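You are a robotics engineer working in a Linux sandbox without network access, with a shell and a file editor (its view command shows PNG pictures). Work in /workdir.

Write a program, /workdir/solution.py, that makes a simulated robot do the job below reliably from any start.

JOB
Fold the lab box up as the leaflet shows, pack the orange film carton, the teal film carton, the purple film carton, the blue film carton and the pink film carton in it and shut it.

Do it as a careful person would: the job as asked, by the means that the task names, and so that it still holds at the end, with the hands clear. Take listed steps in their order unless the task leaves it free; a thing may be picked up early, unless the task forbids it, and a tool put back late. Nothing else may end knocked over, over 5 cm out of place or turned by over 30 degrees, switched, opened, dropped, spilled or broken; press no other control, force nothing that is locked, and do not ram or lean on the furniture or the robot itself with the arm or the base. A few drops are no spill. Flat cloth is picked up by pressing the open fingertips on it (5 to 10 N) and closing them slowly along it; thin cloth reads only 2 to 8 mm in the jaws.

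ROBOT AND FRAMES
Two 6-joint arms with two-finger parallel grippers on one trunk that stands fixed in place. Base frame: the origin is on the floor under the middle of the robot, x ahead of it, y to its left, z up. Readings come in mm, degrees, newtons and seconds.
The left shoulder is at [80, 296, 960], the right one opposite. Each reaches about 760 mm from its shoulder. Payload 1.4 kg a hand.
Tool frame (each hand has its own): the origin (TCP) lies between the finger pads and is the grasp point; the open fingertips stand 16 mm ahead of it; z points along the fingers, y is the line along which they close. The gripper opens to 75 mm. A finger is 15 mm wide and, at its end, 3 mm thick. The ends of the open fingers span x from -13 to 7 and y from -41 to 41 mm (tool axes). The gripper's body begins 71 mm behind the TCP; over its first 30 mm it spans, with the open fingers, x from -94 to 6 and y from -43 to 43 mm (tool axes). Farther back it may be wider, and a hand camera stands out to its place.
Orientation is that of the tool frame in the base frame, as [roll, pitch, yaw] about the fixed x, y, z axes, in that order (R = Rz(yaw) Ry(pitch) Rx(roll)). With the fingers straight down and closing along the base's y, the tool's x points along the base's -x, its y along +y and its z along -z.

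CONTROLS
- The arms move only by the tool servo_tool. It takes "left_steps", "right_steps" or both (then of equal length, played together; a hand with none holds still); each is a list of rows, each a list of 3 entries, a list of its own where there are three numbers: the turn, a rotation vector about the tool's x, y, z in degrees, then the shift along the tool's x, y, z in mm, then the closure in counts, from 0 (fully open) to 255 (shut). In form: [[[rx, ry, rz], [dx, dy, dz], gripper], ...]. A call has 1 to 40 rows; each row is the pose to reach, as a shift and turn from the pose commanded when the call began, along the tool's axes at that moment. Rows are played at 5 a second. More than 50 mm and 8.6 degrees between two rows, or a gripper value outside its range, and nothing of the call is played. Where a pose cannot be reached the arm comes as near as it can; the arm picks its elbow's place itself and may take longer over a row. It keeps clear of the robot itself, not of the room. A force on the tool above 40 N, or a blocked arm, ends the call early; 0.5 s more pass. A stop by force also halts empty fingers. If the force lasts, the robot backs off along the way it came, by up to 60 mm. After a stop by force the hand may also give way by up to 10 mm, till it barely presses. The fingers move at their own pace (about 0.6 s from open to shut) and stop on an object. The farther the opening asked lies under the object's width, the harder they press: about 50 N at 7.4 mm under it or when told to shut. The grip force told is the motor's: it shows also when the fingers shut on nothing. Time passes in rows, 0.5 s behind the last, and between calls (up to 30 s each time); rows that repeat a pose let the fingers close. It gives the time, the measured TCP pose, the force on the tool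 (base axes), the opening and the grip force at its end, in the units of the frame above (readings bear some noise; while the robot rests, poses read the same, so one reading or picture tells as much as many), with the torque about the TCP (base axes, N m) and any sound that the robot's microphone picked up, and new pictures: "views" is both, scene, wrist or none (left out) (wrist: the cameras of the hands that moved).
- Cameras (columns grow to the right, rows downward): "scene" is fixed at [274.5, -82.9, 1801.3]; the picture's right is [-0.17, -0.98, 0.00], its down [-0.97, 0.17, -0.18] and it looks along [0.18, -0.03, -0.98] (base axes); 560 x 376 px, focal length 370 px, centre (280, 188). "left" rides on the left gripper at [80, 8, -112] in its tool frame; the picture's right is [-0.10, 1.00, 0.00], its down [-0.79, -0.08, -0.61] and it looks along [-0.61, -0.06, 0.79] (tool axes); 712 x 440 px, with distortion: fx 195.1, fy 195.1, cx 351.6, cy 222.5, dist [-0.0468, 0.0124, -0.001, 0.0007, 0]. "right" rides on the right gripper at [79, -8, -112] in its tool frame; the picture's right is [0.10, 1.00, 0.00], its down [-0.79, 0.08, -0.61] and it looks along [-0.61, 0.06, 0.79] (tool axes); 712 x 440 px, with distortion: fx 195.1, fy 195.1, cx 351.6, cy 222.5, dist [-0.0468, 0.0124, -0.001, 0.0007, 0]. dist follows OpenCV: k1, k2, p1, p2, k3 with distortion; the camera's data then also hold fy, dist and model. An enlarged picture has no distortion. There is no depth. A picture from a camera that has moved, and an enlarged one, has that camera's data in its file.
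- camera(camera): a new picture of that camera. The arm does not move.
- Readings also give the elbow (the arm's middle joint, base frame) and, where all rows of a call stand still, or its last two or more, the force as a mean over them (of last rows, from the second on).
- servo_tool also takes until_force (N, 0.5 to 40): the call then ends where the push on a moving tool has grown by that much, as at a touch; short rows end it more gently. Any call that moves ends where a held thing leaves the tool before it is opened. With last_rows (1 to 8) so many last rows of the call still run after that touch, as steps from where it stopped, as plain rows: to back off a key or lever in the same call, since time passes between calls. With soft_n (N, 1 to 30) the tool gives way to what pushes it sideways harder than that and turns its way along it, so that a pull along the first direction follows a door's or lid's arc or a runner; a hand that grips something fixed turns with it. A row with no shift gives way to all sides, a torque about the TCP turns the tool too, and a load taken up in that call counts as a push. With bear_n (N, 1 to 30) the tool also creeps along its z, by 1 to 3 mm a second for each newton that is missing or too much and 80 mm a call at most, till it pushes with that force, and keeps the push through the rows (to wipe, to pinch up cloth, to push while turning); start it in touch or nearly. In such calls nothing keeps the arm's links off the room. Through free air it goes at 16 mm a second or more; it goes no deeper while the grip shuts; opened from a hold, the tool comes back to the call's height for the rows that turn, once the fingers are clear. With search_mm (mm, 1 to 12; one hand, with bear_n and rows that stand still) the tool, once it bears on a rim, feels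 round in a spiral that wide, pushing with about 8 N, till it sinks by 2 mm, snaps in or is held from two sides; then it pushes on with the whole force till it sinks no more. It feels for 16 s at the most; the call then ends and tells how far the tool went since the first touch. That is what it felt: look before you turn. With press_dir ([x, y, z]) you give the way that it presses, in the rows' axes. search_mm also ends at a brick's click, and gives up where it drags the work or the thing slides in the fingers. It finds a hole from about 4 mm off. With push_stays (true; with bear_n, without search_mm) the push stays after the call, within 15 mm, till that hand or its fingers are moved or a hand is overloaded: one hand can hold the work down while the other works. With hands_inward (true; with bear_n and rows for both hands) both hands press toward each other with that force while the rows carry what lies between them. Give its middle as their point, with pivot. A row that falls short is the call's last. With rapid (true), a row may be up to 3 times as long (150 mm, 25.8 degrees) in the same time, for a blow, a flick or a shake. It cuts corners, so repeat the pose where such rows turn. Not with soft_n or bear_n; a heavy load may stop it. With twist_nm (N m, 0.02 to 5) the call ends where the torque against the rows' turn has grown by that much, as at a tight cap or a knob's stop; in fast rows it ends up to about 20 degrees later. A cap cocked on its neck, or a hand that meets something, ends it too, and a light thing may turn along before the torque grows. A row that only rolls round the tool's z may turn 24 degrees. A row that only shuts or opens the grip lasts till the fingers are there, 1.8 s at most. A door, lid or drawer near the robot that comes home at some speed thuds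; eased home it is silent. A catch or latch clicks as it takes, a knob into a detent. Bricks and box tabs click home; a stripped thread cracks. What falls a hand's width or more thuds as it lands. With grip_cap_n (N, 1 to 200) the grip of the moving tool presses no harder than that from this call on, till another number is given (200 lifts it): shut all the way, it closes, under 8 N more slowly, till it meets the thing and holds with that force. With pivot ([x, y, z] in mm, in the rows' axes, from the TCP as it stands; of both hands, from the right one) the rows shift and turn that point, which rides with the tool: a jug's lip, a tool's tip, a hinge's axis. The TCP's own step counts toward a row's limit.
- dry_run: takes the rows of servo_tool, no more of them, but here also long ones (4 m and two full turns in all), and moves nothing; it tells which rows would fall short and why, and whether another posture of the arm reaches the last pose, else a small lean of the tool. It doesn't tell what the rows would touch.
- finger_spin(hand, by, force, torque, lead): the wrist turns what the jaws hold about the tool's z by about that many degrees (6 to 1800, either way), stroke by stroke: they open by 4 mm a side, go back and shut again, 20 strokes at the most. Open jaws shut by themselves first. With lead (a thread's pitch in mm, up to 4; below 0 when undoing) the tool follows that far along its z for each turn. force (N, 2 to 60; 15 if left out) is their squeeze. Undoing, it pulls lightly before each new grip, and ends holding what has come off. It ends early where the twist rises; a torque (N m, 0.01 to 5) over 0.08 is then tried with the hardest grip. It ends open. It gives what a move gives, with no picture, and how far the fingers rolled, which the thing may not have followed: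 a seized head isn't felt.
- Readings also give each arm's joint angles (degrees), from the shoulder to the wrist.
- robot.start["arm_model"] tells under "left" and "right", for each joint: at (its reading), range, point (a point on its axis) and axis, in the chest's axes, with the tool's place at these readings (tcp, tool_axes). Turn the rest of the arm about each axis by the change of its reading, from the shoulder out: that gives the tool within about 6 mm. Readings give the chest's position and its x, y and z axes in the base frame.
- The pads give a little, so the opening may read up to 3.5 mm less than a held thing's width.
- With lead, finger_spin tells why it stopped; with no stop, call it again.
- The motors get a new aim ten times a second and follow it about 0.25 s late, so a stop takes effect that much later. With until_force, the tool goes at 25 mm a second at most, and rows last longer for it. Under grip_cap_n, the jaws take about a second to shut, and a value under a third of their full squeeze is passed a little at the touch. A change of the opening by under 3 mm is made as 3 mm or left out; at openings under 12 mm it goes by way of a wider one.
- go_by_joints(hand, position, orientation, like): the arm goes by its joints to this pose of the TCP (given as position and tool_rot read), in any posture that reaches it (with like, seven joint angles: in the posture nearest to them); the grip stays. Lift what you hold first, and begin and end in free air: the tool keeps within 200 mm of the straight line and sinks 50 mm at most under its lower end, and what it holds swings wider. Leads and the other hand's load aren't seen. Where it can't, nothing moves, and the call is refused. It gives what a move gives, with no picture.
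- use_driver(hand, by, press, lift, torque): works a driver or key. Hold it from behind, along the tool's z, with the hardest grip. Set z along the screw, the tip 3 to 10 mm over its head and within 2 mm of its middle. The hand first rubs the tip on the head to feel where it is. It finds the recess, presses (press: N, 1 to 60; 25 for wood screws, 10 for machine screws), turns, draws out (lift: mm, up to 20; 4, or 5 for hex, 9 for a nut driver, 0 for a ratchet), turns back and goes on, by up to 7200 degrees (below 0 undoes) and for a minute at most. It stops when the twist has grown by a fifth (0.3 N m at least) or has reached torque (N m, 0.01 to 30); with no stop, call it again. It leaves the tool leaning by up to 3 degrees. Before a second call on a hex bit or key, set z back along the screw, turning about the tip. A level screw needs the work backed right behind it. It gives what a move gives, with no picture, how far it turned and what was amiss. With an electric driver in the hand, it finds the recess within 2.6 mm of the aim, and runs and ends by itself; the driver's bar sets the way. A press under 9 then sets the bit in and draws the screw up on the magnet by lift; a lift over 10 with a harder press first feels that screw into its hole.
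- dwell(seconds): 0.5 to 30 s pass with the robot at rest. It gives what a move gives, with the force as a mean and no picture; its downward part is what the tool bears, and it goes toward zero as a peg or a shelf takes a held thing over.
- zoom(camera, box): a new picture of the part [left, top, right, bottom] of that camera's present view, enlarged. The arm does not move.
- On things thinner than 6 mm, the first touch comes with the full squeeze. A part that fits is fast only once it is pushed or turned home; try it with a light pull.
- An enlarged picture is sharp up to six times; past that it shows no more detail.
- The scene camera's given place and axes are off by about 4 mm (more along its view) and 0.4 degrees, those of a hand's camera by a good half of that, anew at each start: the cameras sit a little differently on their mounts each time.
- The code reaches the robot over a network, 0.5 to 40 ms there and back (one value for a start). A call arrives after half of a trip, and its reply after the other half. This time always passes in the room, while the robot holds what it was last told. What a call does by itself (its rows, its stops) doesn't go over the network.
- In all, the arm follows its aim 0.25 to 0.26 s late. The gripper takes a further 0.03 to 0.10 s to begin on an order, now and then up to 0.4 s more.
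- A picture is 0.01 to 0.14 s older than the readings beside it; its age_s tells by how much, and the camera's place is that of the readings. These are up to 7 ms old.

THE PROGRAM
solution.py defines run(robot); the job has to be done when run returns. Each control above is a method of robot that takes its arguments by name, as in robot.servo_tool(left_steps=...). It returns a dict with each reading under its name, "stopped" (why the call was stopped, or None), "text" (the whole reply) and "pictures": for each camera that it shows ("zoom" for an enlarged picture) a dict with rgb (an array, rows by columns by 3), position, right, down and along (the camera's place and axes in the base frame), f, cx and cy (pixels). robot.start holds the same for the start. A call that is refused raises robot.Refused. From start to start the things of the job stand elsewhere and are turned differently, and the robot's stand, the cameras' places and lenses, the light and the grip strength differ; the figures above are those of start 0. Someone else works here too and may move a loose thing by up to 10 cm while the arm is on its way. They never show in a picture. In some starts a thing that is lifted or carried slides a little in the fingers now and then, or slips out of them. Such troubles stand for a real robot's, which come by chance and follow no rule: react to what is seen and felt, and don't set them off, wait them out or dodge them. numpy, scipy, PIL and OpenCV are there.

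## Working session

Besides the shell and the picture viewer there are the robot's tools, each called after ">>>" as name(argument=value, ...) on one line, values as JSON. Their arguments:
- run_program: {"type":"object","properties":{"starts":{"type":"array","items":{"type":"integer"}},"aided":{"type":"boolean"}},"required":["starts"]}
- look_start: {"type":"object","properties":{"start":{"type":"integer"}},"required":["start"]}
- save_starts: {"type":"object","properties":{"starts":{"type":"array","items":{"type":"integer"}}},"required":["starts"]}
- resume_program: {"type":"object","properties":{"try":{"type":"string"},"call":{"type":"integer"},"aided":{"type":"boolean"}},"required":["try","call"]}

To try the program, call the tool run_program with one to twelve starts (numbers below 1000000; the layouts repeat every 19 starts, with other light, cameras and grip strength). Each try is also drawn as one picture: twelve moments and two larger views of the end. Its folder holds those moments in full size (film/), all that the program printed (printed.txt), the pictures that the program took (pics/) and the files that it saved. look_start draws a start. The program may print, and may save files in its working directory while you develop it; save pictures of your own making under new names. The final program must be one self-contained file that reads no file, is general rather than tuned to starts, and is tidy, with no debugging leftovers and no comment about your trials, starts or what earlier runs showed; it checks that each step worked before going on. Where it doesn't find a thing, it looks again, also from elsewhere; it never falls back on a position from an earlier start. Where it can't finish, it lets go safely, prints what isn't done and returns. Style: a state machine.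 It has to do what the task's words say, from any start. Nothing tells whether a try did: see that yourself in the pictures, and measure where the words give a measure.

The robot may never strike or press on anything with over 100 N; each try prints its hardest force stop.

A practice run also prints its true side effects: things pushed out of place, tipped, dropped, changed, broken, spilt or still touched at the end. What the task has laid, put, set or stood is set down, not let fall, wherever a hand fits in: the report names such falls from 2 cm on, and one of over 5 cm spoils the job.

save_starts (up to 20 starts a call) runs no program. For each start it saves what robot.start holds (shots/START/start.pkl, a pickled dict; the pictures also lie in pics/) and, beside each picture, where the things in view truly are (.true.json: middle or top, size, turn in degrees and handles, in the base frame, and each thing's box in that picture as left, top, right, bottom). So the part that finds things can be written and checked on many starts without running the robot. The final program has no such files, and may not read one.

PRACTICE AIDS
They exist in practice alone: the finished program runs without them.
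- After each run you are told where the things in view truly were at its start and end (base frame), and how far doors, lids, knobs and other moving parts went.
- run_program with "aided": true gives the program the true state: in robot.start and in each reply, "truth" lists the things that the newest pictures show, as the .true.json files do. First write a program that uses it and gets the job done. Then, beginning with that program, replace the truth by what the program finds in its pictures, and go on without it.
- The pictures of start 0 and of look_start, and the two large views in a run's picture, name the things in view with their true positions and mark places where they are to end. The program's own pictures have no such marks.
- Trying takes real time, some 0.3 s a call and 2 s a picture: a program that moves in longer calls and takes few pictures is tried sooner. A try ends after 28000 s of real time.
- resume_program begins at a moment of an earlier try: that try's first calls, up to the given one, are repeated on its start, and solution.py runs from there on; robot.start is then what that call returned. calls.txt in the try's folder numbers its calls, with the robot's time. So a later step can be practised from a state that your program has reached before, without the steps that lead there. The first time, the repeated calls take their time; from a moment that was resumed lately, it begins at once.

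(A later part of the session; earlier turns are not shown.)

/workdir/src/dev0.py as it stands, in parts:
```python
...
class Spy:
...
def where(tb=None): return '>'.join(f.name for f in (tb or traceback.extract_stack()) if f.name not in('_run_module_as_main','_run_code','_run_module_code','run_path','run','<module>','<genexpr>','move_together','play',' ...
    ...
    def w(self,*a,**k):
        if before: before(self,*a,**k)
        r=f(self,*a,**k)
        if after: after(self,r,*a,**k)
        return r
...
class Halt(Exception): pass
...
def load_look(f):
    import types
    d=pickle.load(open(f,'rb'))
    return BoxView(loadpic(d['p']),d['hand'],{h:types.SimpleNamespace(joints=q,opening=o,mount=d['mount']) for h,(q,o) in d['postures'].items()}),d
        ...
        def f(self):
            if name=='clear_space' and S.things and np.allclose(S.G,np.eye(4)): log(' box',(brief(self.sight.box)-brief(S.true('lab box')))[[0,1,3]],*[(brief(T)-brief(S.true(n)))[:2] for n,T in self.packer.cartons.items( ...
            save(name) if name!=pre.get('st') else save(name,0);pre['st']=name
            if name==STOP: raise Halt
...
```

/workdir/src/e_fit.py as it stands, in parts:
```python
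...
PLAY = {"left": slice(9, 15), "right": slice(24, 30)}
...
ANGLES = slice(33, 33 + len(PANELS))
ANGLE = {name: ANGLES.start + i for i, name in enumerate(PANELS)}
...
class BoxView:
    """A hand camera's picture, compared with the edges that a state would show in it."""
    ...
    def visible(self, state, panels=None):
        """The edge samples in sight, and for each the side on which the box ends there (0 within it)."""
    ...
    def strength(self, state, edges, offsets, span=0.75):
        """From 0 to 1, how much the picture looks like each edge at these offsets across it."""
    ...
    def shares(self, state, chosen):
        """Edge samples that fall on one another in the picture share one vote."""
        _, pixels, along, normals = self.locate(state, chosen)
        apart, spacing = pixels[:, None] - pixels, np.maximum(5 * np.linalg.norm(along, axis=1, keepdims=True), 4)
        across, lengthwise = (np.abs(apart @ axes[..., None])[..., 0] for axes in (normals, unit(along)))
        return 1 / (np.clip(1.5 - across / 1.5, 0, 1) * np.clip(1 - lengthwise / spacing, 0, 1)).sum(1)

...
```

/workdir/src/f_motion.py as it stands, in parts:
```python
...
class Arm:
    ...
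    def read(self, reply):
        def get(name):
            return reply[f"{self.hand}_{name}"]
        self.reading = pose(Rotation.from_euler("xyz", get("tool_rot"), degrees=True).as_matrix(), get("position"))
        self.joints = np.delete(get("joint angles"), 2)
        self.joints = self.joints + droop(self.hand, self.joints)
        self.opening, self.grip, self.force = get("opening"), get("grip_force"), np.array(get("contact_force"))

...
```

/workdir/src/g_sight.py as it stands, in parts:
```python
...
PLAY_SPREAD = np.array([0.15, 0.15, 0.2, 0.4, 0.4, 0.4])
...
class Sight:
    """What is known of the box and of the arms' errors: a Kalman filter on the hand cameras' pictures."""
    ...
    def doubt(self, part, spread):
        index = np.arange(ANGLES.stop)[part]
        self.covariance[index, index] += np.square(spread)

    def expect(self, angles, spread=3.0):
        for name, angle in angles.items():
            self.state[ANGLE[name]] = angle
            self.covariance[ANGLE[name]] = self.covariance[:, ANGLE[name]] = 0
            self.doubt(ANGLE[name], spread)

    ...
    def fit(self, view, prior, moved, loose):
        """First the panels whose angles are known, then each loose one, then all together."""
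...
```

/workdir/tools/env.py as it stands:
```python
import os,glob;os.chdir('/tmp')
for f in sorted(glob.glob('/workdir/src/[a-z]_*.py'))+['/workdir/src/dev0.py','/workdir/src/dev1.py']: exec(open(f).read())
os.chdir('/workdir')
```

```bash
cd /workdir && cat src/k_fold.py
```

```text
# ---------------------------------------------------------------- folding

OVER_LID = 190   # a height at which the hands pass over the raised lid
LIFTED = 30      # the angle from which a fingertip fits under a panel


class PanelGrip:
    """A hand that straddles a flat panel: the inner fingertip by its crease, the outer one at its edge.
    The frame stands on the table under the crease, with x towards the edge. A lean is towards -x."""

    PRESS = 25

    def __init__(self, rig, hand, frame, length, yaw):
        self.rig, self.hand, self.frame, self.length, self.yaw = rig, hand, frame, length, yaw
        self.arm, self.x = rig.arms[hand], -8.0

    def aim(self, lean, opening, press=0, up=0, width=None):
        at = (0, np.sign(self.yaw) * ((width or opening) / 2 + 1.5), TIP[2])
        return Aim(self.frame, (self.x, 0, CARD + up), rot("y", -lean) @ rot("z", self.yaw),
                   opening, at, (0, 0, -press))

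    def move(self, *aims, **options):
        self.rig.move(self.hand, *aims, **options)

    def stroke(self, angle):
        """Pinch the panel, which rests at `angle`, and roll over the inner tip: the outer one lifts the edge."""
        span, lean = self.length * np.cos(np.radians(angle + 6)), -3 if angle < 5 else -1.5
        wide, opening = span + 16, span + 1
        self.rig.travel(self.hand, self.aim(-3, wide, up=self.length))
        self.move(self.aim(-3, wide, up=8), self.aim(-3, wide, 4, up=-2), self.aim(-3, wide, 10),
                  self.aim(lean, wide, self.PRESS), pace=7)
        self.x = -6.0
        try:
            self.rig.persist(self.hand, [self.aim(lean, opening + gap, self.PRESS) for gap in (10.5, 7, 3.5, 0, 0)])
            if self.arm.grip < (9 if angle < 7 else 20):
                opening -= 3.2
                self.rig.persist(self.hand, [self.aim(lean + 1, opening, self.PRESS)] * 2)
            for lean, seconds in ((15, 3), (24, 7)) if angle < 7 else ((22, 3), (35, 8)):
                self.move(self.aim(lean, opening, self.PRESS, width=span), pace=2.4)
                self.rig.wait(seconds)
            self.move(self.aim(lean, opening + 5, 6))
        except Trouble:
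            lean = np.degrees(np.arcsin((inverse(self.frame) @ self.arm.pose)[0, 2]))
        self.move(self.aim(lean, span + 12), self.aim(lean, wide, up=12), self.aim(0, wide, up=12))


def about(angle, below, above):
    return angle - below, angle + above


class Folder:
    """The moves that fold the box. Places are in the box's frame."""

    # For each hand: where it looks from, as place, lean and yaw.
    VIEWS = {"left": {"tray": ((0, 100, 90), 15, -90), "near side": ((-50, 70, 85), 20, -15),
                      "far side": ((75, 90, 85), 15, -95),
                      "front": ((40, 150, 80), 30, 0), "inner": ((40, 160, 80), 30, 0), "lid": ((0, 20, 110), 25, -40),
                      "flap": ((-35, 138, 60), 50, 0)},
             "right": {"tray": ((0, -100, 90), 15, -90), "near side": ((-50, -70, 85), 20, -15),
                       "far side": ((60, -90, 85), 15, -95),
                       "near wing": ((-45, -240, 80), 25, -15), "far wing": ((65, -230, 85), 20, -95),
                       "flap": ((30, -290, 70), 35, 0)}}
    # For each panel that is lifted off the table: its length, the place along the crease and the hand's yaw.
    FLAT = {"side": (47.7, 0, -90), "wing": (39.1, -212, 90), "flap": (39.1, -10, 0), "inner": (45.2, -12, 0)}
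    # For each panel that is laid over: the place along the crease, the hand's lean, yaw and pitch, and its last push.
    LAYING = {"far side": (-15, 20, 65, 0, 13), "near side": (-33, 24, -90, -2, 9), "flap": (-10, 20, 0, 0, 4),
              "near wing": (-212, 20, 62, 0, 6), "far wing": (-212, 20, 50, 0, 6)}

    def __init__(self, rig, sight):
        self.rig, self.sight, self.lid_bent = rig, sight, False

    def angle(self, name):
        return self.sight.angles[name]

    def aim(self, hand, place, lean=0, yaw=0, opening=0, at=TIP, force=(0, 0, 0), pitch=0):
        return Aim(self.sight.box, place, tilt(hand, lean, yaw, pitch), opening, at, force)

    def crease(self, name, along):
        _, point, axis, _ = PANELS[name]
        outward = np.degrees(np.arctan2(axis[0], -axis[1]))
        return self.sight.box @ pose(rot("z", outward), (*(point + along * np.abs(axis)), 0)), outward

    def inspect(self, hand, view, loose=None, moved=3.0):
        """Look at the box; if that fails, again from farther off."""
        place, lean, yaw = self.VIEWS[hand][view]
        for up, turn in ((0, 0), (40, 25), (90, 0)):
            self.rig.travel(hand, self.aim(hand, np.add(place, (0, 0, up)), lean, yaw + turn))
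            if self.sight.look(hand, loose, moved):
                return
        raise Trouble("the box is not to be seen")

    def hold(self, hand, place, lean, yaw, force=20):
        """Pin the box to the table with shut fingers."""
        def above(up, press=0):
            return self.aim(hand, np.add(place, (0, 0, up)), lean, yaw, force=(0, 0, -press))

        self.rig.travel(hand, above(70))
        self.sight.look(hand)
        self.rig.move(hand, above(70), above(12), pace=15)
        self.rig.move(hand, above(-2, 4), above(0, force), above(0, force), pace=6)

    def slide(self, x, y, tolerance=7):
        """Slide the blank over the table under two fingertips. Returns False if it no longer lay where it had been."""
        rig, goal, along = self.rig, on_table(x, y), {"left": 95, "right": -115}

        def finger(hand, s, up=0, press=0, pull=0):
            spot = (np.clip(330 - apply(start, (0, along[hand], 0))[0], 10, 75), along[hand], 1 + up)
            way = unit(apply(goal, spot) - apply(start, spot) + 1e-6)
            return Aim(np.eye(4), apply(blend(start, goal, s), spot) + 3 * s * way, tilt(hand, 20, -70), 0,
                       force=pull * way - (0, 0, press))

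        for _ in range(10):
            start = self.sight.box
            if np.abs((start - goal)[:2, 3]).max() < tolerance and abs(yaw_of(start)) < tolerance / 1.6:
                return True
            for hand in sorted(HANDS, key=lambda hand: abs(rig.arms[hand].pose[1, 3] - start[1, 3])):
                rig.travel(hand, finger(hand, 0, 60))
            self.sight.look("left")
            if np.linalg.norm((self.sight.box - start)[:2, 3]) > 15:
                return False
            rig.move_together({hand: [finger(hand, 0, 12), finger(hand, 0, 0, 6),
                                      *[finger(hand, s, 0, 7, 4) for s in (0, 0.25, 0.5, 0.75, 1, 1)],
                                      finger(hand, 1, 0, 6), finger(hand, 1, 30)] for hand in HANDS}, pace=6)
            self.sight.state[PLACE] = x, y, 0
            rig.rest("right")
            self.inspect("left", "front", moved=25)
        raise Trouble("the blank does not slide")

    def carry(self, x, y):
        """Move the tray by its front wall."""
        def grip(frame, z, opening):
            return Aim(frame, (0, 73, z), np.eye(3), opening)

        goal = on_table(x, y)
        self.rig.rest("right")
        for _ in range(4):
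            self.inspect("left", "front", moved=6)
            box = self.sight.box
            if np.linalg.norm((box - goal)[:2, 3]) < 9 and abs(yaw_of(box)) < 3:
                return
            self.rig.travel("left", grip(box, 70, 35))
            self.rig.move("left", grip(box, 15, 35), *[grip(box, 15, 0)] * 5, pace=12)
            self.rig.move("left", grip(box, 17, 0), grip(goal, 17, 0), grip(goal, 15, 0), pace=8)
            self.sight.state[PLACE] = x, y, 0
            self.rig.set_jaws("left", 35)
        raise Trouble("the tray could not be moved")

    def lift(self, hand, name, least=LIFTED):
        """Work a flat panel up, stroke by stroke, till a fingertip fits under it."""
        length, along, yaw = self.FLAT[name.split()[-1]]
        for _ in range(8):
            if self.angle(name) > least:
                return
            frame, outward = self.crease(name, along)
            PanelGrip(self.rig, hand, frame, length, wrap(yaw - outward)).stroke(max(self.angle(name), 0))
            self.inspect(hand, name, {name: (0, self.angle(name) + 30)})
        raise Trouble(f"the {name} does not come up")

    def lay_over(self, name, top):
        """Get the right hand under a lifted panel and lay it over to `top` degrees for a while."""
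        length, (along, *posture, press) = self.FLAT[name.split()[-1]][0], self.LAYING[name]
        frame, outward = self.crease(name, along)
        turn = rot("z", -outward) @ tilt("right", *posture)

        def low(x, z, push=0):
            return Aim(frame, (x, 0, z), turn, 0, force=(-push, 0, 0))

        def on(angle, push=0, up=0):
            place = rot("y", -angle) @ (length - 10, 0, -1.5) + (4 * np.sin(np.radians(angle)), 0, 1.5 + up)
            return Aim(frame, place, turn, 0, force=rot("y", -angle) @ (0, 0, push))

        edge = length * np.cos(np.radians(min(self.angle(name), 80)))
        self.rig.travel("right", low(edge + 20, 60))
        way_in = [low(edge + 20, 8), low(edge + 6, 8, 2), low(length * 0.55, 16, 4)]
        if self.angle(name) > 60:   # the finger meets an upright panel nearer its edge, with more leverage
            way_in, press = [on(50)], press / 2
        self.rig.move("right", *way_in,
                      *[on(angle, np.interp(angle, (110, 140), (3, press))) for angle in np.linspace(80, top, 14)],
                      pace=5)
        self.rig.wait(12)
        self.rig.move("right", on(top - 10), on(top * 0.75), on(top * 0.6, up=3), on(top * 0.45, up=3),
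                      on(top * 0.3, up=15), pace=8)
        self.inspect("right", name,
                     {name: (self.angle(name) - 10, 115), **{ear: (-45, 4) for ear in carried_by(name)[1:]}})

    def set_crease(self, name, least, top, bend):
        """A crease keeps about two thirds of its fold: bend(name, top) ever farther till it rests at `least`."""
        for _ in range(4):
            before = self.angle(name)
            if before >= least:
                return
            bend(name, top)
            if self.angle(name) > least - 30:
                top += np.clip((least + 3 - self.angle(name)) / 0.65, 5, 18)
            if least - 6 < self.angle(name) < before + 1:
                return
        if self.angle(name) < least - 6:
            raise Trouble(f"the {name} springs back to {self.angle(name):.0f} degrees")

    def swing_ear(self, name, top):
        """Push an ear round to `top` degrees for a while."""
        side, hand = PANELS[name][0], "left" if "front" in name else "right"
        spot = np.sign(PANELS[name][3][0]) * (110, EAR_Y + 38)

        def on(angle, push=0, up=0):
            ear = panel_poses({side: self.angle(side), name: angle})[name]
            return self.aim(hand, apply(ear, (*spot, 0)) + (0, 0, up), 15, 65, 0, TIP_EDGE, ear[:3, 2] * push)

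        first = self.angle(name) - 45
        self.rig.travel(hand, on(first, up=45))
        self.rig.move(hand, *[on(angle, max(angle, 0) / 60 * (angle > first))
                              for angle in np.linspace(first, top, 14)], pace=12)
        self.rig.wait(9)
        self.rig.move(hand, *[on(angle) for angle in np.linspace(top, 40, 8)], pace=15)
        self.inspect(hand, "tray", {side: about(self.angle(side), 24, 12), name: (first + 35, 116)})

    def nudge_side(self, name, top):
        """Push a side that has sagged outward a little past upright."""
        def at(x, z=36):
            return self.aim("left", (np.sign(PANELS[name][1][0]) * x, 30, z), 25, 70)

        pushed = at(SIDE_X + 3 - 36 * np.tan(np.radians(min(top, 120) - 90)))
        self.rig.travel("left", at(115, 70))
        self.rig.move("left", at(115), pushed, pushed, at(105), pace=7)
        self.inspect("left", "tray", {name: (60, 105)})

    def roll_front(self):
        """Raise the front wall, fold its inner half over the ears and clasp the two lightly.
        The hand ends tipped aside, which leaves room for the other one."""
        def rolling(y, z, lean, opening, inward, down):
            return self.aim("left", (-55, y, z), lean, 0, opening, (0, -opening / 2, 16), (0, -inward, -down),
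                            pitch=np.interp(lean, (0, 28), (24, 5)))

        from_flat = [(192, 2, 45, 0, 0, 1), (165, 2, 45, 0, 1, 1), (146, 35, 45, 0, 1, -1), (124, 66, 35, 0, 2, -1),
                     (84, 80, 28, 42, 2, 0), (58, 71, 28, 42, 2, 4)]
        z = 54 + 46 * np.sin(np.radians(self.angle("front")))   # at which the lower finger passes under the rim
        sprung_back = [(108, z, 55, 74, 0, 0), (66, z, 55, 74, 1, 0), (38, 93, 50, 74, 2, 0), (44, 76, 36, 54, 2, 2)]
        way = np.array((from_flat if self.angle("front") < 20 else sprung_back) + [
            (47, 54, 24, 42, 0, 8), (46, 36, 12, 40, -1, 8), (50, 24, 0, 32, -2, 6), (58, 24, 0, 22, 0, 4)], float)
        self.rig.travel("left", rolling(*way[0] + (0, 28, 0, 0, 0, -way[0, 5])))
        self.sight.expect({"front": 45, "rim": 30, "inner": 72}, 10)
        for a, b in zip(way, way[1:]):
            count = int(max(np.linalg.norm((b - a)[:2]) / 6, abs(b - a)[3] / 4, 1))
            self.rig.persist("left", [rolling(*point) for point in np.linspace(a, b, count + 1)])
        self.rig.persist("left", [rolling(71, 27, 0, 0, 0, 0)] * 7, grip_cap_n=14)

    def press_tabs(self, clicks):
        """Press on the rim with the right hand till the tabs are heard, which makes more than so many clicks.
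        The left one squeezes the wall, which brings the tabs over their slots, and lets go, so that they can sink."""
        def over(y, z, lean=56, down=0):
            return Aim(self.sight.box, (50, y, z), rot("z", 13) @ tilt("right", lean, 20),
                       0, (-8, -3.5, 16), (0, 0, -down))

        def clasp(opening, cap):
            self.rig.persist("left", [Aim.of(clasping, opening)] * 8, grip_cap_n=cap)

        clasping = self.rig.arms["left"].aim.pose
        self.rig.persist("right", [Aim.of(self.rig.arms["right"].aim.pose, 0),
                                   self.aim("right", (10, -65, 70), 36, -70),
                               over(-30, 90, 45), over(20, 85)], pace=15)
        self.sight.expect({"front": 90, "rim": 45, "inner": 130, "far front ear": 90, "near front ear": 90})
        self.sight.look("right")
        self.sight.expect({"front": 45, "rim": 30, "inner": 72}, 10)
        for y, lean in ((84, 63), (88, 65), (78, 65), (92, 65), (82, 66)):
            self.rig.persist("right", [over(y, 75), over(y, 62), over(y, 53, down=2), *[over(y, 53, lean, 24)] * 5],
                             pace=6)
            for _ in range(3):
                clasp(14, 200)
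                if self.rig.clicks > clicks:
                    break
                clasp(0, 22)
            self.rig.persist("right", [over(y, 53), over(y, 80)], pace=6)
            if self.rig.clicks > clicks:
                break
        self.rig.persist("right", [over(-30, 100, 45), self.aim("right", (10, -65, 70), 36, -70)], pace=15)
        self.rig.persist("right", [self.aim("right", (-4, -50, z), 33, -90, force=(0, 0, -press))
                                   for z, press in ((60, 0), (1, 0), (3, 15))], pace=8)
        self.rig.persist("left", [Aim.of(self.rig.arms["left"].pose, 50)] * 8, grip_cap_n=200)

    def bend_back_wall(self, name, top):
        """Pinch the near wing, lift the lid by it and stand the back wall up for a while."""
        def wing(back, lid, opening, up=0, push=0):
            frame = self.sight.box @ panel_poses({"back": back, "lid": lid - back})["lid"]
            x = -76 - 25 * np.cos(np.radians(self.angle("near wing"))) * (up > 0)
            return Aim(frame, (x, -185, 15 + up), tilt("right", 48, -90), opening,
                       force=rot("x", lid - back) @ (0, 0, push))

        back, lid = self.angle(name), self.angle(name) + self.angle("lid")
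        self.hold("left", (35, 15, CARD), 38, -45, 28)
        self.rig.travel("right", wing(back, lid, 40, up=55))
        self.rig.move("right", wing(back, lid, 40, up=15), wing(back, lid, 40), *[wing(back, lid, 0)] * 5, pace=10)
        if not 1 < self.rig.arms["right"].opening < 8:
            raise Trouble("the wing was missed")
        self.rig.move("right", *[wing(back, angle, 0) for angle in np.linspace(lid, 60, 7)], pace=8)
        self.rig.move("right", *[wing(angle, 60, 0, push=5) for angle in np.linspace(back, min(top, 100), 7)[1:]],
                      pace=5)
        self.rig.wait(10)
        self.rig.move("right", wing(70, 60, 0), wing(45, 60, 0), pace=6)
        self.rig.rest("left")
        self.rig.move("right", *[wing(45, 60, 24)] * 3, wing(45, 60, 24, up=40), pace=10)
        self.rig.move("right", Aim.of(shift(-35, 0, 0) @ self.rig.arms["right"].aim.pose, 24),
                      self.aim("right", (-110, -230, 160), 10, -60))
        self.rig.rest("right", OVER_LID)
        self.sight.expect({"lid": 0}, 1)
        self.inspect("left", "lid", {name: (0, 70)})

    def on_lid(self, back, lid, lean, opening, push=0, pull=0, off=0):
        """The right hand with its upper fingertip on the lid; the lower one backs the back wall up."""
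        panel = panel_poses({"back": back, "lid": lid})["lid"]
        return self.aim("right", apply(panel, (0, -184.3, -1 - off)), lean, 0, opening, (0, opening / 2 + 1.5, 16),
                        panel[:3, :3] @ (0, -pull, push))

    def see_lid(self, **ranges):
        """The lid's angle, as it would be on an upright back wall."""
        self.sight.expect({"back": 88})
        if not self.sight.look("left", ranges):
            raise Trouble("the lid is not to be seen")
        return self.angle("back") + self.angle("lid") - 90

    def swing_lid(self):
        """Swing the lid up and over. Returns the push that keeps it ajar. Once its crease has been bent,
        the back wall has to be pushed up first, or the wings jam on the ears."""
        def behind(y, z, lean, opening, push):
            return self.aim("right", (0, y, z), lean, 0, opening, (0, -opening / 2, 16), (0, push, 0))

        self.rig.travel("right", self.aim("right", (0, -310, 100), 50), OVER_LID)
        if self.lid_bent:
            posture, push, first = behind, 1.5, behind(-160, 25, 55, 0, 0)
            way = np.array([(-135, 22, 55, 0, 0), (-100, 30, 55, 0, 2), (-79, 40, 52, 0, 3), (-79, 39, 50, 74, 2)])
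        else:
            posture, push, first = self.on_lid, 5, self.on_lid(self.angle("back"), 0, 55, 0, off=15)
            way = np.array([(55, 8, 55, 0, 0, 0), (80, 18, 50, 40, 1, 0), (90, 30, 45, 74, 2, 1),
                            (90, 45, 42, 74, 4, 2)])
        self.rig.move("right", self.aim("right", (0, -275, 55), 55), first, pace=15)
        self.rig.move("right", *[posture(*point) for a, b in zip(way, way[1:]) for point in np.linspace(a, b, 9)],
                      self.on_lid(90, 60, 39, 74, push, 1), pace=4)
        self.lid_bent = True
        return push

    def bring_lid_over(self):
        """Leave the lid ajar under the right hand. Returns the lid angle at which that hand aims."""
        if self.lid_bent:
            self.sight.expect({"back": 45, "lid": 45, "flap": 60}, 10)
        self.hold("left", (0, 68, 49), 45, 0, 18)
        aimed, push = 60, self.swing_lid()
        self.rig.move("left", self.aim("left", (0, 68, 49), 45), self.aim("left", (0, 72, 62), 45),
                      self.aim("left", (0, 115, 75), 35), pace=10)
        self.rig.travel("left", self.aim("left", *self.VIEWS["left"]["flap"]), 60)
        for _ in range(3):
            missing = 66 - self.see_lid(lid=(30, 85), flap=(55, 75))
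            if missing > 22:
                raise Trouble("the lid is stuck")
            if missing < 4:
                break
            aimed += min(0.8 * missing, 8)
            self.rig.move("right", self.on_lid(90, aimed, 39, 74, push, 1), pace=4)
        return aimed

    def tuck_flap(self, aimed):
        """Bend the flap in with a fingertip and lower the lid till the flap is behind the front wall.
        Returns False if the flap is seen outside it."""
        def tip(y, z):
            return self.aim("left", (0, y, z), 25, 0, 50, (0, 25, 16))

        def on_flap(lid, flap, push=0):
            panel = panel_poses({"back": 90, "lid": lid, "flap": flap})["flap"]
            return self.aim("left", apply(panel, (0, -290, -2)), 25, 0, 50, (0, 25, 16), panel[:3, 2] * push)

        self.rig.move("right", self.on_lid(90, aimed, 39, 74), pace=4)
        lid = self.see_lid(lid=(45, 96), flap=(55, 95))
        if lid > 76:
            return True
        self.rig.move("left", tip(150, 95), tip(120, 125))
        self.rig.move("left", on_flap(lid, 20), on_flap(lid, 45), on_flap(lid, 70), on_flap(lid, 90, 2),
                      on_flap(lid, 115, 4), pace=3)
        for goal in (80, 82, 84, 86):
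            self.rig.move_together({"left": [on_flap(goal, 115, 4)],
                                    "right": [self.on_lid(90, aimed + goal - lid, 38, 74, 4, 1)]}, pace=3)
            if self.see_lid(lid=(66, 90), flap=(100, 120)) > 76:
                break
        self.rig.move("left", tip(66, 58), tip(100, 80), self.aim("left", *self.VIEWS["left"]["flap"]), pace=6)
        return self.see_lid(lid=(60, 96), flap=(40, 100)) > 75 and self.angle("flap") > 74

    def press_lid(self):
        self.rig.move("right", self.on_lid(90, 90, 28, 74, 7), pace=3)
        self.rig.wait(10)
        self.rig.move("right", self.on_lid(90, 90, 28, 74), self.on_lid(90, 90, 20, 74, off=10),
                      self.on_lid(90, 90, 20, 74, off=80), pace=5)

    def unhook_flap(self):
        """Run a fingertip up the front wall. If the flap hangs over it, the lid then springs open."""
        self.rig.travel("left", self.aim("left", (0, 125, 40), 55))
        self.rig.move("left", *[self.aim("left", (0, y, z), 55) for y, z in ((115, 18), (81, 18), (78, 64), (110, 80))],
                      pace=5)
```

```bash
cd /workdir && cat tools/ov.py; python3 tools/ov.py 135_211:963 135_221:900 135_225:211 2>&1 | tail -5; grep -n "rim" runs/135_start221/log.txt | cut -c1-170 | head
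```

```text
exec(open('/workdir/tools/env.py').read())
def crop(v,st,lab,W=520,H=400):
    im=overlay(v,st,2);u=v.locate(st,v.visible(st)[0])[1]*2;a,b=np.int32(np.maximum(u.min(0)-25,0)),np.int32(u.max(0)+25);im=im[a[1]:b[1],a[0]:b[0]]
    k=min(W/im.shape[1],H/im.shape[0]);im=cv2.resize(im,None,fx=k,fy=k,interpolation=cv2.INTER_AREA)[:H,:W];o=np.zeros((H,W,3),np.uint8);o[:im.shape[0],:im.shape[1]]=im;cv2.putText(o,lab,(3,14),0,.5,(255,255,0));return o
def sheet(ims,c=3):
    c=min(c,len(ims))
    while len(ims)%c: ims.append(ims[0]*0)
    cv2.imwrite('view/m.png',np.vstack([np.hstack(ims[i:i+c]) for i in range(0,len(ims),c)])[...,::-1])
if __name__=='__main__':
  k=float(sys.argv[1]);ims=[]
  for a in sys.argv[2:]:
    r,n=a.split(':')
    for i in n.split(','):
        v,d=load_look('runs/%s_start%s/look_%s.pkl'%(*r.split('_'),i.rstrip('r')));st=pickle.load(open('view/replay_%s.pkl'%r,'rb'))[int(i[:-1])] if i[-1]=='r' else d['state'];ims.append(crop(v,st,r+':'+i,int(520*k),int(400*k)))
  sheet(ims,3 if k<=1 else 2)
Traceback (most recent call last):
  File "/workdir/tools/ov.py", line 10, in <module>
    k=float(sys.argv[1]);ims=[]
ValueError: could not convert string to float: '135_211:963'
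120:END 940 t=2056 NBE 91 back 87 NW 89 NS 90 lid 93 FBE 90 flap 86 FW 88 NFE 90 inner 99 front 90 rim 80 FFE 90 FS 89
```

```bash
cd /workdir && cat src/e_fit.py; sed -n '/^class Sight/,$p' src/g_sight.py
```

```text
# ---------------------------------------------------------------- fitting the box to a picture
# One vector holds all that is estimated. For each arm: its lasting errors, and the play of its joints,
# which goes with the posture. For the box: x, y and yaw on the table, and every crease's angle.

OFFSET = {"left": slice(0, 9), "right": slice(15, 24)}
PLAY = {"left": slice(9, 15), "right": slice(24, 30)}
PLACE = slice(30, 33)
ANGLES = slice(33, 33 + len(PANELS))
ANGLE = {name: ANGLES.start + i for i, name in enumerate(PANELS)}


def on_table(x, y, yaw=0.0):
    return pose(rot("z", yaw), (x, y, TABLE))


def panel_places(state):
    poses = panel_poses(dict(zip(PANELS, state[ANGLES])))
    return on_table(*state[PLACE]) @ np.array([poses[name] for name in PANELS])


def panel_corners(state):
    return [apply(T, [(x, y, 0) for x, y in panel[3]]) for T, panel in zip(panel_places(state), PANELS.values())]


def edge_points(state):
    T = panel_places(state)[EDGE_PANEL]
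    return np.einsum("nij,nj->ni", T[:, :3, :3], EDGE_POINT) + T[:, :3, 3]


class BoxView:
    """A hand camera's picture, compared with the edges that a state would show in it."""

    def __init__(self, picture, hand, arms):
        self.picture, self.hand, self.mount = picture, hand, arms[hand].mount
        self.postures = {name: (arm.joints, arm.opening) for name, arm in arms.items()}
        rgb = cv2.GaussianBlur(picture.rgb, (0, 0), 0.5)
        light = rgb.sum(-1) + 20
        self.features = np.dstack([(rgb[..., 0] - rgb[..., 2]) / light, np.log(light)])

    def tool(self, state, hand):
        return chain(hand, self.postures[hand][0] + state[PLAY[hand]], state[OFFSET[hand]])

    def camera(self, state):
        return self.tool(state, self.hand)[0] @ self.mount

    def hands(self, state):
        return np.vstack([hand_solids(self.tool(state, hand)[0], self.postures[hand][1], hand != self.hand)
                          for hand in HANDS])

    def locate(self, state, chosen):
        """Points, pixels, pixel steps along a millimetre, and unit normals of the chosen edge samples."""
        T, into = panel_places(state)[EDGE_PANEL[chosen]], inverse(self.camera(state))
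        points = np.einsum("nij,nj->ni", T[:, :3, :3], EDGE_POINT[chosen]) + T[:, :3, 3]
        onward = points + np.einsum("nij,nj->ni", T[:, :3, :3], EDGE_DIRECTION[chosen])
        pixels = self.picture.project(apply(into, points))
        along = self.picture.project(apply(into, onward)) - pixels
        return points, pixels, along, unit(along[:, ::-1] * (1, -1) + 1e-9)

    def visible(self, state, panels=None):
        """The edge samples in sight, and for each the side on which the box ends there (0 within it)."""
        folded = (EDGE_CREASE < 0) | (state[ANGLES][EDGE_CREASE] > 20)
        chosen = np.flatnonzero(folded if panels is None else folded & panels[EDGE_PANEL])
        points, pixels, along, normals = self.locate(state, chosen)
        camera = self.camera(state)
        eye, box = camera[:3, 3], PANEL_SOLIDS @ np.linalg.inv(panel_places(state))
        keep = np.flatnonzero(self.picture.holds(pixels) & (np.linalg.norm(along, axis=1) > 0.2))
        keep = keep[first_hit(np.vstack([box, self.hands(state)]), eye, points[keep]) > 1]
        points = points[keep]
        aside = normals[keep] @ camera[:3, :2].T * ((points - eye) @ camera[:3, 2:3]) * 0.5 / self.picture.focal[0]
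        ahead, behind = (np.isinf(first_hit(box, eye, points + k * aside))
                         & np.isinf(first_hit(box, eye, points + 6 * k * aside))
                         for k in (1, -1))
        return chosen[keep], ahead.astype(int) - behind

    def strength(self, state, edges, offsets, span=0.75):
        """From 0 to 1, how much the picture looks like each edge at these offsets across it."""
        chosen, outward = edges
        _, pixels, along, normals = self.locate(state, chosen)
        across = pixels[:, None] + np.r_[offsets - span, offsets + span][:, None] * normals[:, None]
        values = sum(sample(self.features, across + k * along[:, None]) for k in (-2.7, -0.9, 0.9, 2.7)) / 4
        change = values[:, :len(offsets)] - values[:, len(offsets):]
        colour, light = np.maximum(change[..., 0] * outward[:, None], 0) / 0.03, np.abs(change[..., 1]) / 0.09
        contrast = np.where(outward[:, None] != 0, colour, light) ** 2
        return contrast / (1 + contrast)

    def shares(self, state, chosen):
        """Edge samples that fall on one another in the picture share one vote."""
        _, pixels, along, normals = self.locate(state, chosen)
        apart, spacing = pixels[:, None] - pixels, np.maximum(5 * np.linalg.norm(along, axis=1, keepdims=True), 4)
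        across, lengthwise = (np.abs(apart @ axes[..., None])[..., 0] for axes in (normals, unit(along)))
        return 1 / (np.clip(1.5 - across / 1.5, 0, 1) * np.clip(1 - lengthwise / spacing, 0, 1)).sum(1)

    def score(self, state):
        edges = self.visible(state)
        if len(edges[0]) == 0:
            return 0.0
        return (self.strength(state, edges, np.array([-0.4, 0.4])).mean(1) - 0.25) @ self.shares(state, edges[0])

    def agreement(self, state):
        """The share of the box's outline that the picture bears out, and the number of samples on it."""
        chosen, outward = self.visible(state)
        outline = chosen[outward != 0], outward[outward != 0]
        if len(outline[0]) == 0:
            return 0.0, 0
        return (self.strength(state, outline, np.zeros(1), span=1.6) > 0.5).mean(), len(outline[0])

    def slopes(self, state, chosen):
        """How far each sample moves across its edge, in pixels, for each unit of the state."""
        points, pixels, _, normals = self.locate(state, chosen)
        into, panels = inverse(self.camera(state)), panel_places(state)
        per_mm = np.column_stack([((self.picture.project(apply(into, points + step)) - pixels) * normals).sum(1)
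                                  for step in 0.1 * np.eye(3)]) * 10

        def per_degree(centres, axes):
            return np.radians(np.cross(points, per_mm) @ axes.T - per_mm @ np.cross(axes, centres).T)

        centres = np.array([apply(T, (*p[1], CARD / 2)) for T, p in zip(panels, PANELS.values())])
        axes = np.array([T[:3, :2] @ p[2] for T, p in zip(panels, PANELS.values())])
        slopes = np.zeros((len(chosen), len(state)))
        slopes[:, PLAY[self.hand]] = -per_degree(*self.tool(state, self.hand)[1:])
        slopes[:, OFFSET[self.hand]] = np.column_stack([slopes[:, PLAY[self.hand]], -per_mm])
        slopes[:, PLACE] = np.column_stack([per_mm[:, :2], per_degree(centres[:1], np.eye(3)[2:])])
        slopes[:, ANGLES] = per_degree(centres, axes) * CARRIES[:, EDGE_PANEL[chosen]].T
        return slopes

    def refine(self, state, prior, weight, reaches, panels=None):
        """Draw the state onto the picture's edges, sought within ever shorter reaches (pixels).
        `weight` is the inverse covariance of the `prior`; the result's is returned with it."""
        information = weight
        for reach in reaches:
            chosen, outward = self.visible(state, panels)
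            if reach > 3:
                chosen, outward = chosen[outward != 0], outward[outward != 0]
            offsets = np.linspace(-1.5 * reach, 1.5 * reach, int(3 * reach) + 9)
            for _ in range(2 if len(chosen) else 0):
                strength = self.strength(state, (chosen, outward), offsets)
                left, middle, right = strength[:, :-2], strength[:, 1:-1], strength[:, 2:]
                peaks = middle * (middle >= np.maximum(left, right)) * np.exp(-0.5 * (offsets[1:-1] / reach) ** 2)
                best = np.arange(len(chosen)), peaks.argmax(1)
                lopsided = (left - right)[best] / (2 * (left - 2 * middle + right)[best] - 1e-6)
                miss = offsets[1:-1][best[1]] + np.clip(lopsided, -0.5, 0.5) * (offsets[1] - offsets[0])
                trust = np.clip(peaks[best] - 0.2, 0, None) * np.where(outward != 0, 1.0,
                                                                       0.5) * self.shares(state, chosen)
                slopes, step = self.slopes(state, chosen), np.zeros(len(state))
                for tolerance in (reach, reach / 2, reach / 4 + 0.2, reach / 8 + 0.4):
                    weighted = slopes.T * trust / (1 + ((miss - slopes @ step) / tolerance) ** 2) ** 2
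                    information = weight + weighted @ slopes
                    step = np.linalg.solve(information, weighted @ miss + weight @ (prior - state))
                state = state + step
        return state, information

    def sweep(self, state, ranges):
        """The state with some creases at the angles, within their ranges, that fit the picture best."""
        steps = {"lid": 1, "back": 6, "flap": 10} if "lid" in ranges else {"back": 1}
        angles = list(product(*[np.linspace(low, high, int((high - low) / steps.get(name, 2)) + 1)
                                for name, (low, high) in ranges.items()]))
        trials = np.repeat([state], len(angles), axis=0)
        trials[:, [ANGLE[name] for name in ranges]] = angles
        return max(trials, key=self.score)
class Sight:
    """What is known of the box and of the arms' errors: a Kalman filter on the hand cameras' pictures."""

    def __init__(self, rig):
        self.rig = rig
        self.state = np.zeros(ANGLES.stop)
        spreads = np.r_[NO_ERROR, PLAY_SPREAD, NO_ERROR, PLAY_SPREAD, 99, 99, 30, [0.05] * len(PANELS)]
        self.covariance = np.diag(spreads ** 2)
        for hand, part in OFFSET.items():
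            self.state[part], self.covariance[part, part] = usual_errors(hand)
        self.postures = {hand: arm.joints for hand, arm in rig.arms.items()}

    @property
    def box(self):
        return on_table(*self.state[PLACE])

    @property
    def angles(self):
        return dict(zip(PANELS, self.state[ANGLES]))

    def doubt(self, part, spread):
        index = np.arange(ANGLES.stop)[part]
        self.covariance[index, index] += np.square(spread)

    def expect(self, angles, spread=3.0):
        for name, angle in angles.items():
            self.state[ANGLE[name]] = angle
            self.covariance[ANGLE[name]] = self.covariance[:, ANGLE[name]] = 0
            self.doubt(ANGLE[name], spread)

    def view(self, hand):
        """Take a picture. What was learnt about the play in another posture fades, and folded creases creep."""
        view = BoxView(self.rig.picture(hand), hand, self.rig.arms)
        joints, play = self.rig.arms[hand].joints, PLAY[hand]
        kept = 0.85 * np.exp(-np.linalg.norm(joints - self.postures[hand]) / 60)
        self.postures[hand] = joints
        self.state[play] *= kept
        self.covariance[play] *= kept
        self.covariance[:, play] *= kept
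        self.doubt(play, PLAY_SPREAD * np.sqrt(1 - kept ** 2))
        self.doubt(ANGLES, 1.0 * (np.abs(self.state[ANGLES]) > 8))
        return view

    def fit(self, view, prior, moved, loose):
        """First the panels whose angles are known, then each loose one, then all together."""
        covariance = self.covariance.copy()
        covariance[PLACE, PLACE] += np.diag([moved, moved, moved / 3]) ** 2
        weight, firm = np.linalg.inv(covariance), ~CARRIES[[PANEL_NAMES.index(name) for name in loose]].any(0)
        unsure = moved > 9 or covariance.diagonal()[OFFSET[view.hand]][:6].max() > 0.6
        state = view.refine(prior, prior, weight, (30, 18) * bool(unsure) + (9, 4.5, 2.5), firm)[0]
        for ranges in [loose] if "lid" in loose else [{name: loose[name]} for name in loose]:
            state = view.sweep(state, ranges)
        state, information = view.refine(state, prior, weight, (2.5, 1.5))
        return (*view.agreement(state), state, information)

    def look(self, hand, loose=None, moved=3.0, turned_by=30):
        """Fit the box to a new picture. `loose` gives the range of each crease that was worked on, `moved` how far
        the box may have gone. If it is not about there, it is sought all over the table.
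        Returns the view, or None if it does not show the box."""
        view, loose = self.view(hand), loose or {}
        for name, (low, high) in loose.items():
            self.expect({name: (low + high) / 2}, (high - low) / 2)
        fits = [self.fit(view, self.state, moved, loose)]
        if fits[0][0] < 0.7:
            elsewhere = self.state.copy()
            elsewhere[PLACE] = seek_box(view, elsewhere, elsewhere[PLACE][2] + np.arange(-turned_by, turned_by + 1, 5))
            fits.append(self.fit(view, elsewhere, 60, loose))
        share, count, state, information = max(fits, key=lambda fit: fit[0])
        self.last = view, state
        if share < 0.55 or count < 20:
            return None
        self.state, self.covariance = state, np.linalg.inv(information)
        self.rig.arms[hand].error = state[OFFSET[hand]] + 0.6 * np.r_[state[PLAY[hand]], 0, 0, 0]
        return view

    def redone(self, view, state):
        """An earlier fit of the box at rest, with the arm's errors changed to agree with the box's known place."""
        camera = self.box @ inverse(on_table(*state[PLACE])) @ view.camera(state)
        state = self.state.copy()
        state[PLAY[view.hand]] = (joints_for(view.hand, camera @ inverse(view.mount), state[OFFSET[view.hand]])[0]
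                                  - view.postures[view.hand][0])
        return state
```

```bash
cd /workdir && python3 tools/ov.py 1 135_211:963 135_221:900 135_225:211 2>&1 | tail -5; python3 - <<'E'
import pickle,glob
fs=sorted(glob.glob('/workdir/runs/135_start221/look_*.pkl'),key=lambda f:int(f.split('_')[-1][:-4]))
d=pickle.load(open(fs[-1],'rb'));print(d.keys())
E
```

```text
dict_keys(['prior', 'cov', 'old', 'args', 'pic', 'st', 'picks', 'p', 'hand', 'mount', 'postures', 'state', 'ang', 'seen', 'things', 'G', 'where'])
```

View /workdir/view/m.png

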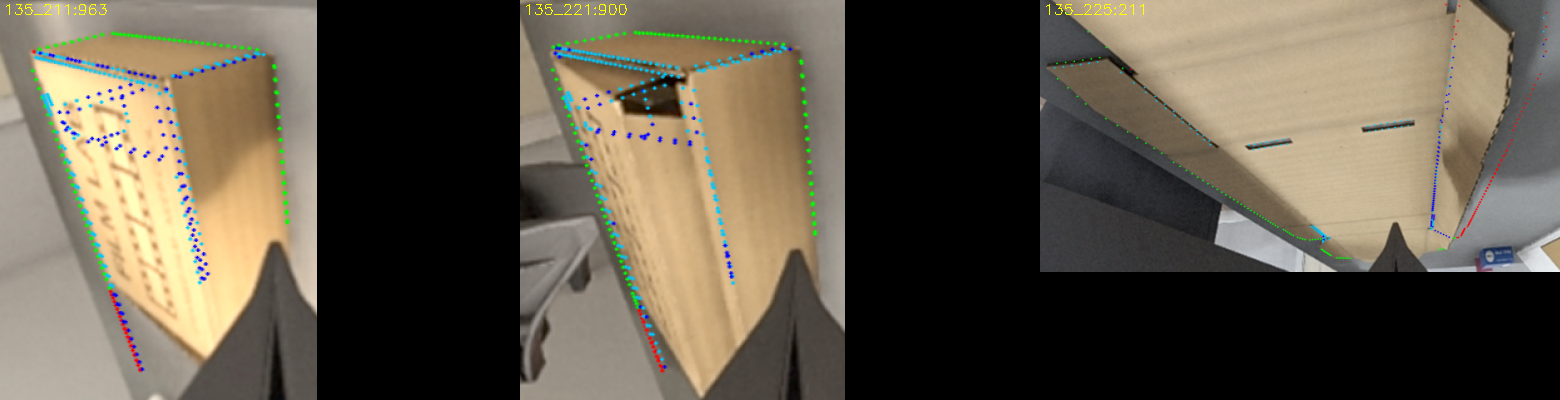

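```bash
cd /workdir && python3 - <<'E'
import pickle,glob
fs=sorted(glob.glob('/workdir/runs/135_start221/look_*.pkl'),key=lambda f:int(f.split('_')[-1][:-4]))
last=None
for f in fs:
    d=pickle.load(open(f,'rb'));r=d['ang'].get('rim')
    if r is not None and (last is None or abs(r-last)>1): print(f[-8:-4],r,d['where'],end='; ');last=r
print(d['args'],type(d['old']))
E
grep -n -A5 "^def load_look" src/dev*.py | cut -c1-220; cat tools/shutstats.py | head -20
```

```text
ok_5 -0.0 survey>a; _440 22.0 roll_front_wall>press_tabs>a; _457 84.3 roll_front_wall>inspect>a; _500 82.2 crease_lid>carry>inspect>a; _632 80.1 crease_lid>carry>inspect>a; _707 77.9 raise_back_wall>carry>inspect>a; _926 80.2 shut>bring_lid_over>see_lid>a; (({'lid': (70, 98), 'flap': (45, 85)},), {}) <class 'dict'>
src/dev0.py:60:def load_look(f):
src/dev0.py-61-    import types
src/dev0.py-62-    d=pickle.load(open(f,'rb'))
src/dev0.py-63-    return BoxView(loadpic(d['p']),d['hand'],{h:types.SimpleNamespace(joints=q,opening=o,mount=d['mount']) for h,(q,o) in d['postures'].items()}),d
src/dev0.py-64-def instrument():
src/dev0.py-65-    pre={}
exec(open('/workdir/tools/env.py').read())
import glob,pickle
for d in sorted(sum((glob.glob('runs/%s_*'%r) for r in sys.argv[1:]),[])):
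    fs=sorted(glob.glob(d+'/look_*.pkl'),key=lambda f:int(f.split('_')[-1][:-4]))[-12:]
    for f in fs:
        x=pickle.load(open(f,'rb'))
        if 'bring_lid' in x['where'] and 'hold' in x['where']:
            T=lambda n:pose(rot('z',x['things'][n]['yaw']-180),x['things'][n]['centre'])
            o=[]
            for n in('blue','pink'):
                D=inverse(T('lab box'))@T(n+' film carton');s=CARTONS[n][0];o.append('%.0f'%max(apply(D,(a*s[0]/2,b*s[1]/2,0))[1] for a in(1,-1) for b in(1,-1)))
            print(d[5:].replace('start',''),*o,*['%s %.1f'%(ab(k),x['ang'][k]) for k in('far wing','near wing','far side','near side','flap')])
```

```bash
cd /workdir && cat > tools/rimstat.py <<'E'
import pickle,glob,sys
for r in sorted(sum((glob.glob('/workdir/runs/%s_*'%r) for r in sys.argv[1:]),[])):
    fs=sorted(glob.glob(r+'/look_*.pkl'),key=lambda f:int(f.split('_')[-1][:-4]));last=None;o=[]
    for f in fs[len(fs)//3:]:
        d=pickle.load(open(f,'rb'));a=d['ang'].get('rim')
        if a is not None and a>60 and (last is None or abs(a-last)>1): o.append('%.0f:%s'%(a,'>'.join(w[:5] for w in d['where'].split('>')[:2])));last=a
    if o: print(r[14:].replace('start',''),*o)
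E
python3 tools/rimstat.py 133 134 135
cat > tools/lidstat.py <<'E'
exec(open('/workdir/tools/env.py').read())
import types
def mk(wo,bo,bi):
    def score(self,state):
        edges=self.visible(state)
        if len(edges[0])==0: return 0.
        s=self.strength(state,edges,np.array([-0.4,0.4])).mean(1)
        return np.where(edges[1]!=0,wo*(s-bo),s-bi)@self.shares(state,edges[0])
    return score
V=eval(sys.argv[2]);res=[]
fs=[f for r in sorted(glob.glob('runs/1[23][0-9]_*')) for f in sorted(glob.glob(r+'/look_*.pkl'),key=lambda f:int(f.split('_')[-1][:-4]))[-22:] if int(r[5:8])>=124]
for f in fs[int(sys.argv[1])::2]:
    v,d=load_look(f)
    if 'see_lid' not in d['where'] or not d['ang']: continue
    loose=d['args'][0][0];row=[f,d['where'].split('>')[:2],d['ang']['lid']+d['ang']['back']-90,d['ang']['flap']]
    for var in V:
        BoxView.score=mk(*var);s=Sight.__new__(Sight);s.state,s.covariance=d['prior'].copy(),d['cov'].copy()
        s.doubt(PLAY['left'],PLAY_SPREAD*.6);s.doubt(ANGLES,1.0)
        for name,(low,high) in loose.items(): s.expect({name:(low+high)/2},(high-low)/2)
        a,n,st,_=s.fit(v,s.state,3,loose);row+=[st[ANGLE['lid']]+st[ANGLE['back']]-90,st[ANGLE['flap']]]
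    res.append(row)
pickle.dump(res,open('view/lidstat%s.pkl'%sys.argv[1],'wb'))
E
V='[(1,.25,.25),(2,.5,.25),(1,.4,.4),(2,.5,.4),(2,.5,.5)]'; time (python3 tools/lidstat.py 0 "$V" & python3 tools/lidstat.py 1 "$V"; wait)
cat > tools/lidstat2.py <<'E'
import pickle,numpy as np;np.set_printoptions(suppress=True,linewidth=150)
res=sorted(pickle.load(open('view/lidstat0.pkl','rb'))+pickle.load(open('view/lidstat1.pkl','rb')))
A=np.array([r[2:] for r in res]);E=abs(A[:,2::2]-A[:,:1]);print(len(A),'lid>4',(E>4).sum(0),'lid>8',(E>8).sum(0))
for r,a,e in zip(res,A,E):
    if e.max()>5: print(r[0][5:-4].replace('start','').replace('look_',''),r[1][1][:6],a[:2].round(),a[2::2].round())
E
python3 tools/lidstat2.py
```

```text
133_200 96:roll_>press 81:roll_>inspe 83:squar>set_c 93:raise>set_c
133_201 96:roll_>press 86:roll_>inspe 85:creas>carry 93:raise>set_c
133_202 81:roll_>inspe 79:creas>carry 77:creas>carry 75:raise>carry 88:raise>set_c
133_203 83:roll_>inspe 81:creas>carry 79:creas>carry 77:raise>carry 93:raise>set_c
133_204 85:roll_>inspe 83:creas>carry 81:creas>carry 79:raise>carry 90:raise>set_c
133_206 82:roll_>inspe 80:creas>carry 78:creas>carry 77:raise>carry 91:raise>set_c
133_207 95:roll_>press 82:roll_>inspe 95:raise>set_c
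133_208 85:roll_>inspe 83:creas>carry 80:creas>carry 79:raise>carry 90:raise>set_c
133_209 86:roll_>inspe 84:creas>carry 82:creas>carry 80:raise>carry 91:raise>set_c
133_210 93:roll_>press 82:roll_>inspe 81:raise>carry 94:raise>set_c
133_211 78:roll_>press 86:roll_>inspe 85:creas>carry 94:raise>set_c
134_205 83:roll_>inspe 81:creas>carry 79:creas>carry 77:raise>carry 89:raise>set_c
134_212 83:roll_>inspe 81:creas>carry 79:creas>carry 77:raise>carry 88:raise>set_c
134_213 85:roll_>press 81:roll_>inspe 83:squar>inspe 94:raise>set_c
134_215 84:roll_>inspe 82:creas>carry 80:creas>carry 78:raise>carry 93:raise>set_c
134_218 86:roll_>inspe 84:creas>carry 82:creas>carry 81:raise>carry 94:raise>set_c
134_219 84:roll_>inspe 81:creas>carry 80:creas>carry 78:raise>carry 92:raise>set_c
134_220 86:roll_>inspe 84:creas>carry 82:creas>carry 80:raise>carry 88:raise>set_c
135_205 83:roll_>inspe 81:creas>carry 79:creas>carry 78:raise>carry 88:raise>set_c
135_211 82:roll_>inspe 80:creas>carry 78:creas>carry 76:raise>carry 93:raise>set_c
135_213 85:roll_>inspe 83:creas>carry 81:creas>carry 79:raise>carry 87:raise>set_c
135_214 84:roll_>inspe 82:creas>carry 81:creas>carry 79:raise>carry 92:raise>set_c
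135_216 85:roll_>inspe 83:creas>carry 80:creas>carry 79:raise>carry 93:raise>set_c
135_217 83:roll_>inspe 81:creas>carry 79:creas>carry 77:raise>carry 90:raise>set_c
135_218 79:roll_>press 87:roll_>inspe 85:creas>carry
135_221 84:roll_>inspe 82:creas>carry 80:creas>carry 78:raise>carry 80:shut>bring
135_222 83:roll_>inspe 81:creas>carry 79:creas>carry 77:raise>carry 94:raise>set_c
135_223 86:roll_>inspe 84:creas>carry 82:creas>carry 80:raise>carry 91:raise>set_c
135_224 83:roll_>inspe 81:creas>carry 80:creas>carry 78:raise>carry 89:raise>set_c
135_225 94:roll_>press 81:roll_>inspe 82:squar>inspe 84:squar>set_c 82:creas>carry 93:raise>set_c
Still running in the background as job /tmp/bash_jobs.1000/e06be38ad157 (pid 9560).
```

```bash
cd /workdir; ps aux | grep lidstat | head -3 | cut -c1-150; ls -d runs/1[23][0-9]_* | wc -l; sleep 400; cat /tmp/bash_jobs.1000/e06be38ad157/stdout | tail -n +31
```

```text
agent     9790  0.0  0.0   4320  2624 ?        S    06:08   0:00 grep lidstat
49
270 lid>4 [19 13 16 13 12] lid>8 [12  9  9 10  9]
127_102/1000 shut [ 6. 58.] [32. 60. 60. 60. 60.]
127_102/1003 shut [29. 68.] [36. 36. 36. 36. 36.]
127_102/1006 shut [28. 70.] [36. 36. 36. 36. 36.]
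127_102/1011 shut [26. 69.] [37. 37. 37. 37. 37.]
127_102/1019 shut [-10.  54.] [70. 70. 71. 71. 74.]
127_102/1022 shut [-10.  54.] [69. 69. 69. 69. 71.]
127_102/967 shut [21. 84.] [32. 32. 35. 32. 68.]
127_102/970 shut [17. 90.] [31. 31. 31. 31. 68.]
127_102/975 shut [15. 92.] [31. 31. 69. 69. 69.]
129_102/922 shut [42. 55.] [37. 41. 41. 41. 41.]
130_102/872 shut [76. 92.] [90. 71. 90. 90. 76.]
131_102/901 tuck_f [82. 91.] [89. 82. 82. 82. 82.]
135_211/963 see_li [92. 85.] [75. 92. 94. 92. 94.]
135_211/964 see_li [92. 85.] [76. 94. 94. 94. 94.]
135_211/983 see_li [92. 85.] [75. 93. 94. 94. 94.]
135_213/945 tuck_f [79. 92.] [74. 74. 74. 74. 74.]
135_213/947 tuck_f [79. 92.] [78. 78. 74. 74. 74.]
135_221/900 tuck_f [81. 92.] [76. 81. 76. 81. 81.]
135_221/926 bring_ [91. 86.] [83. 74. 83. 75. 75.]
```

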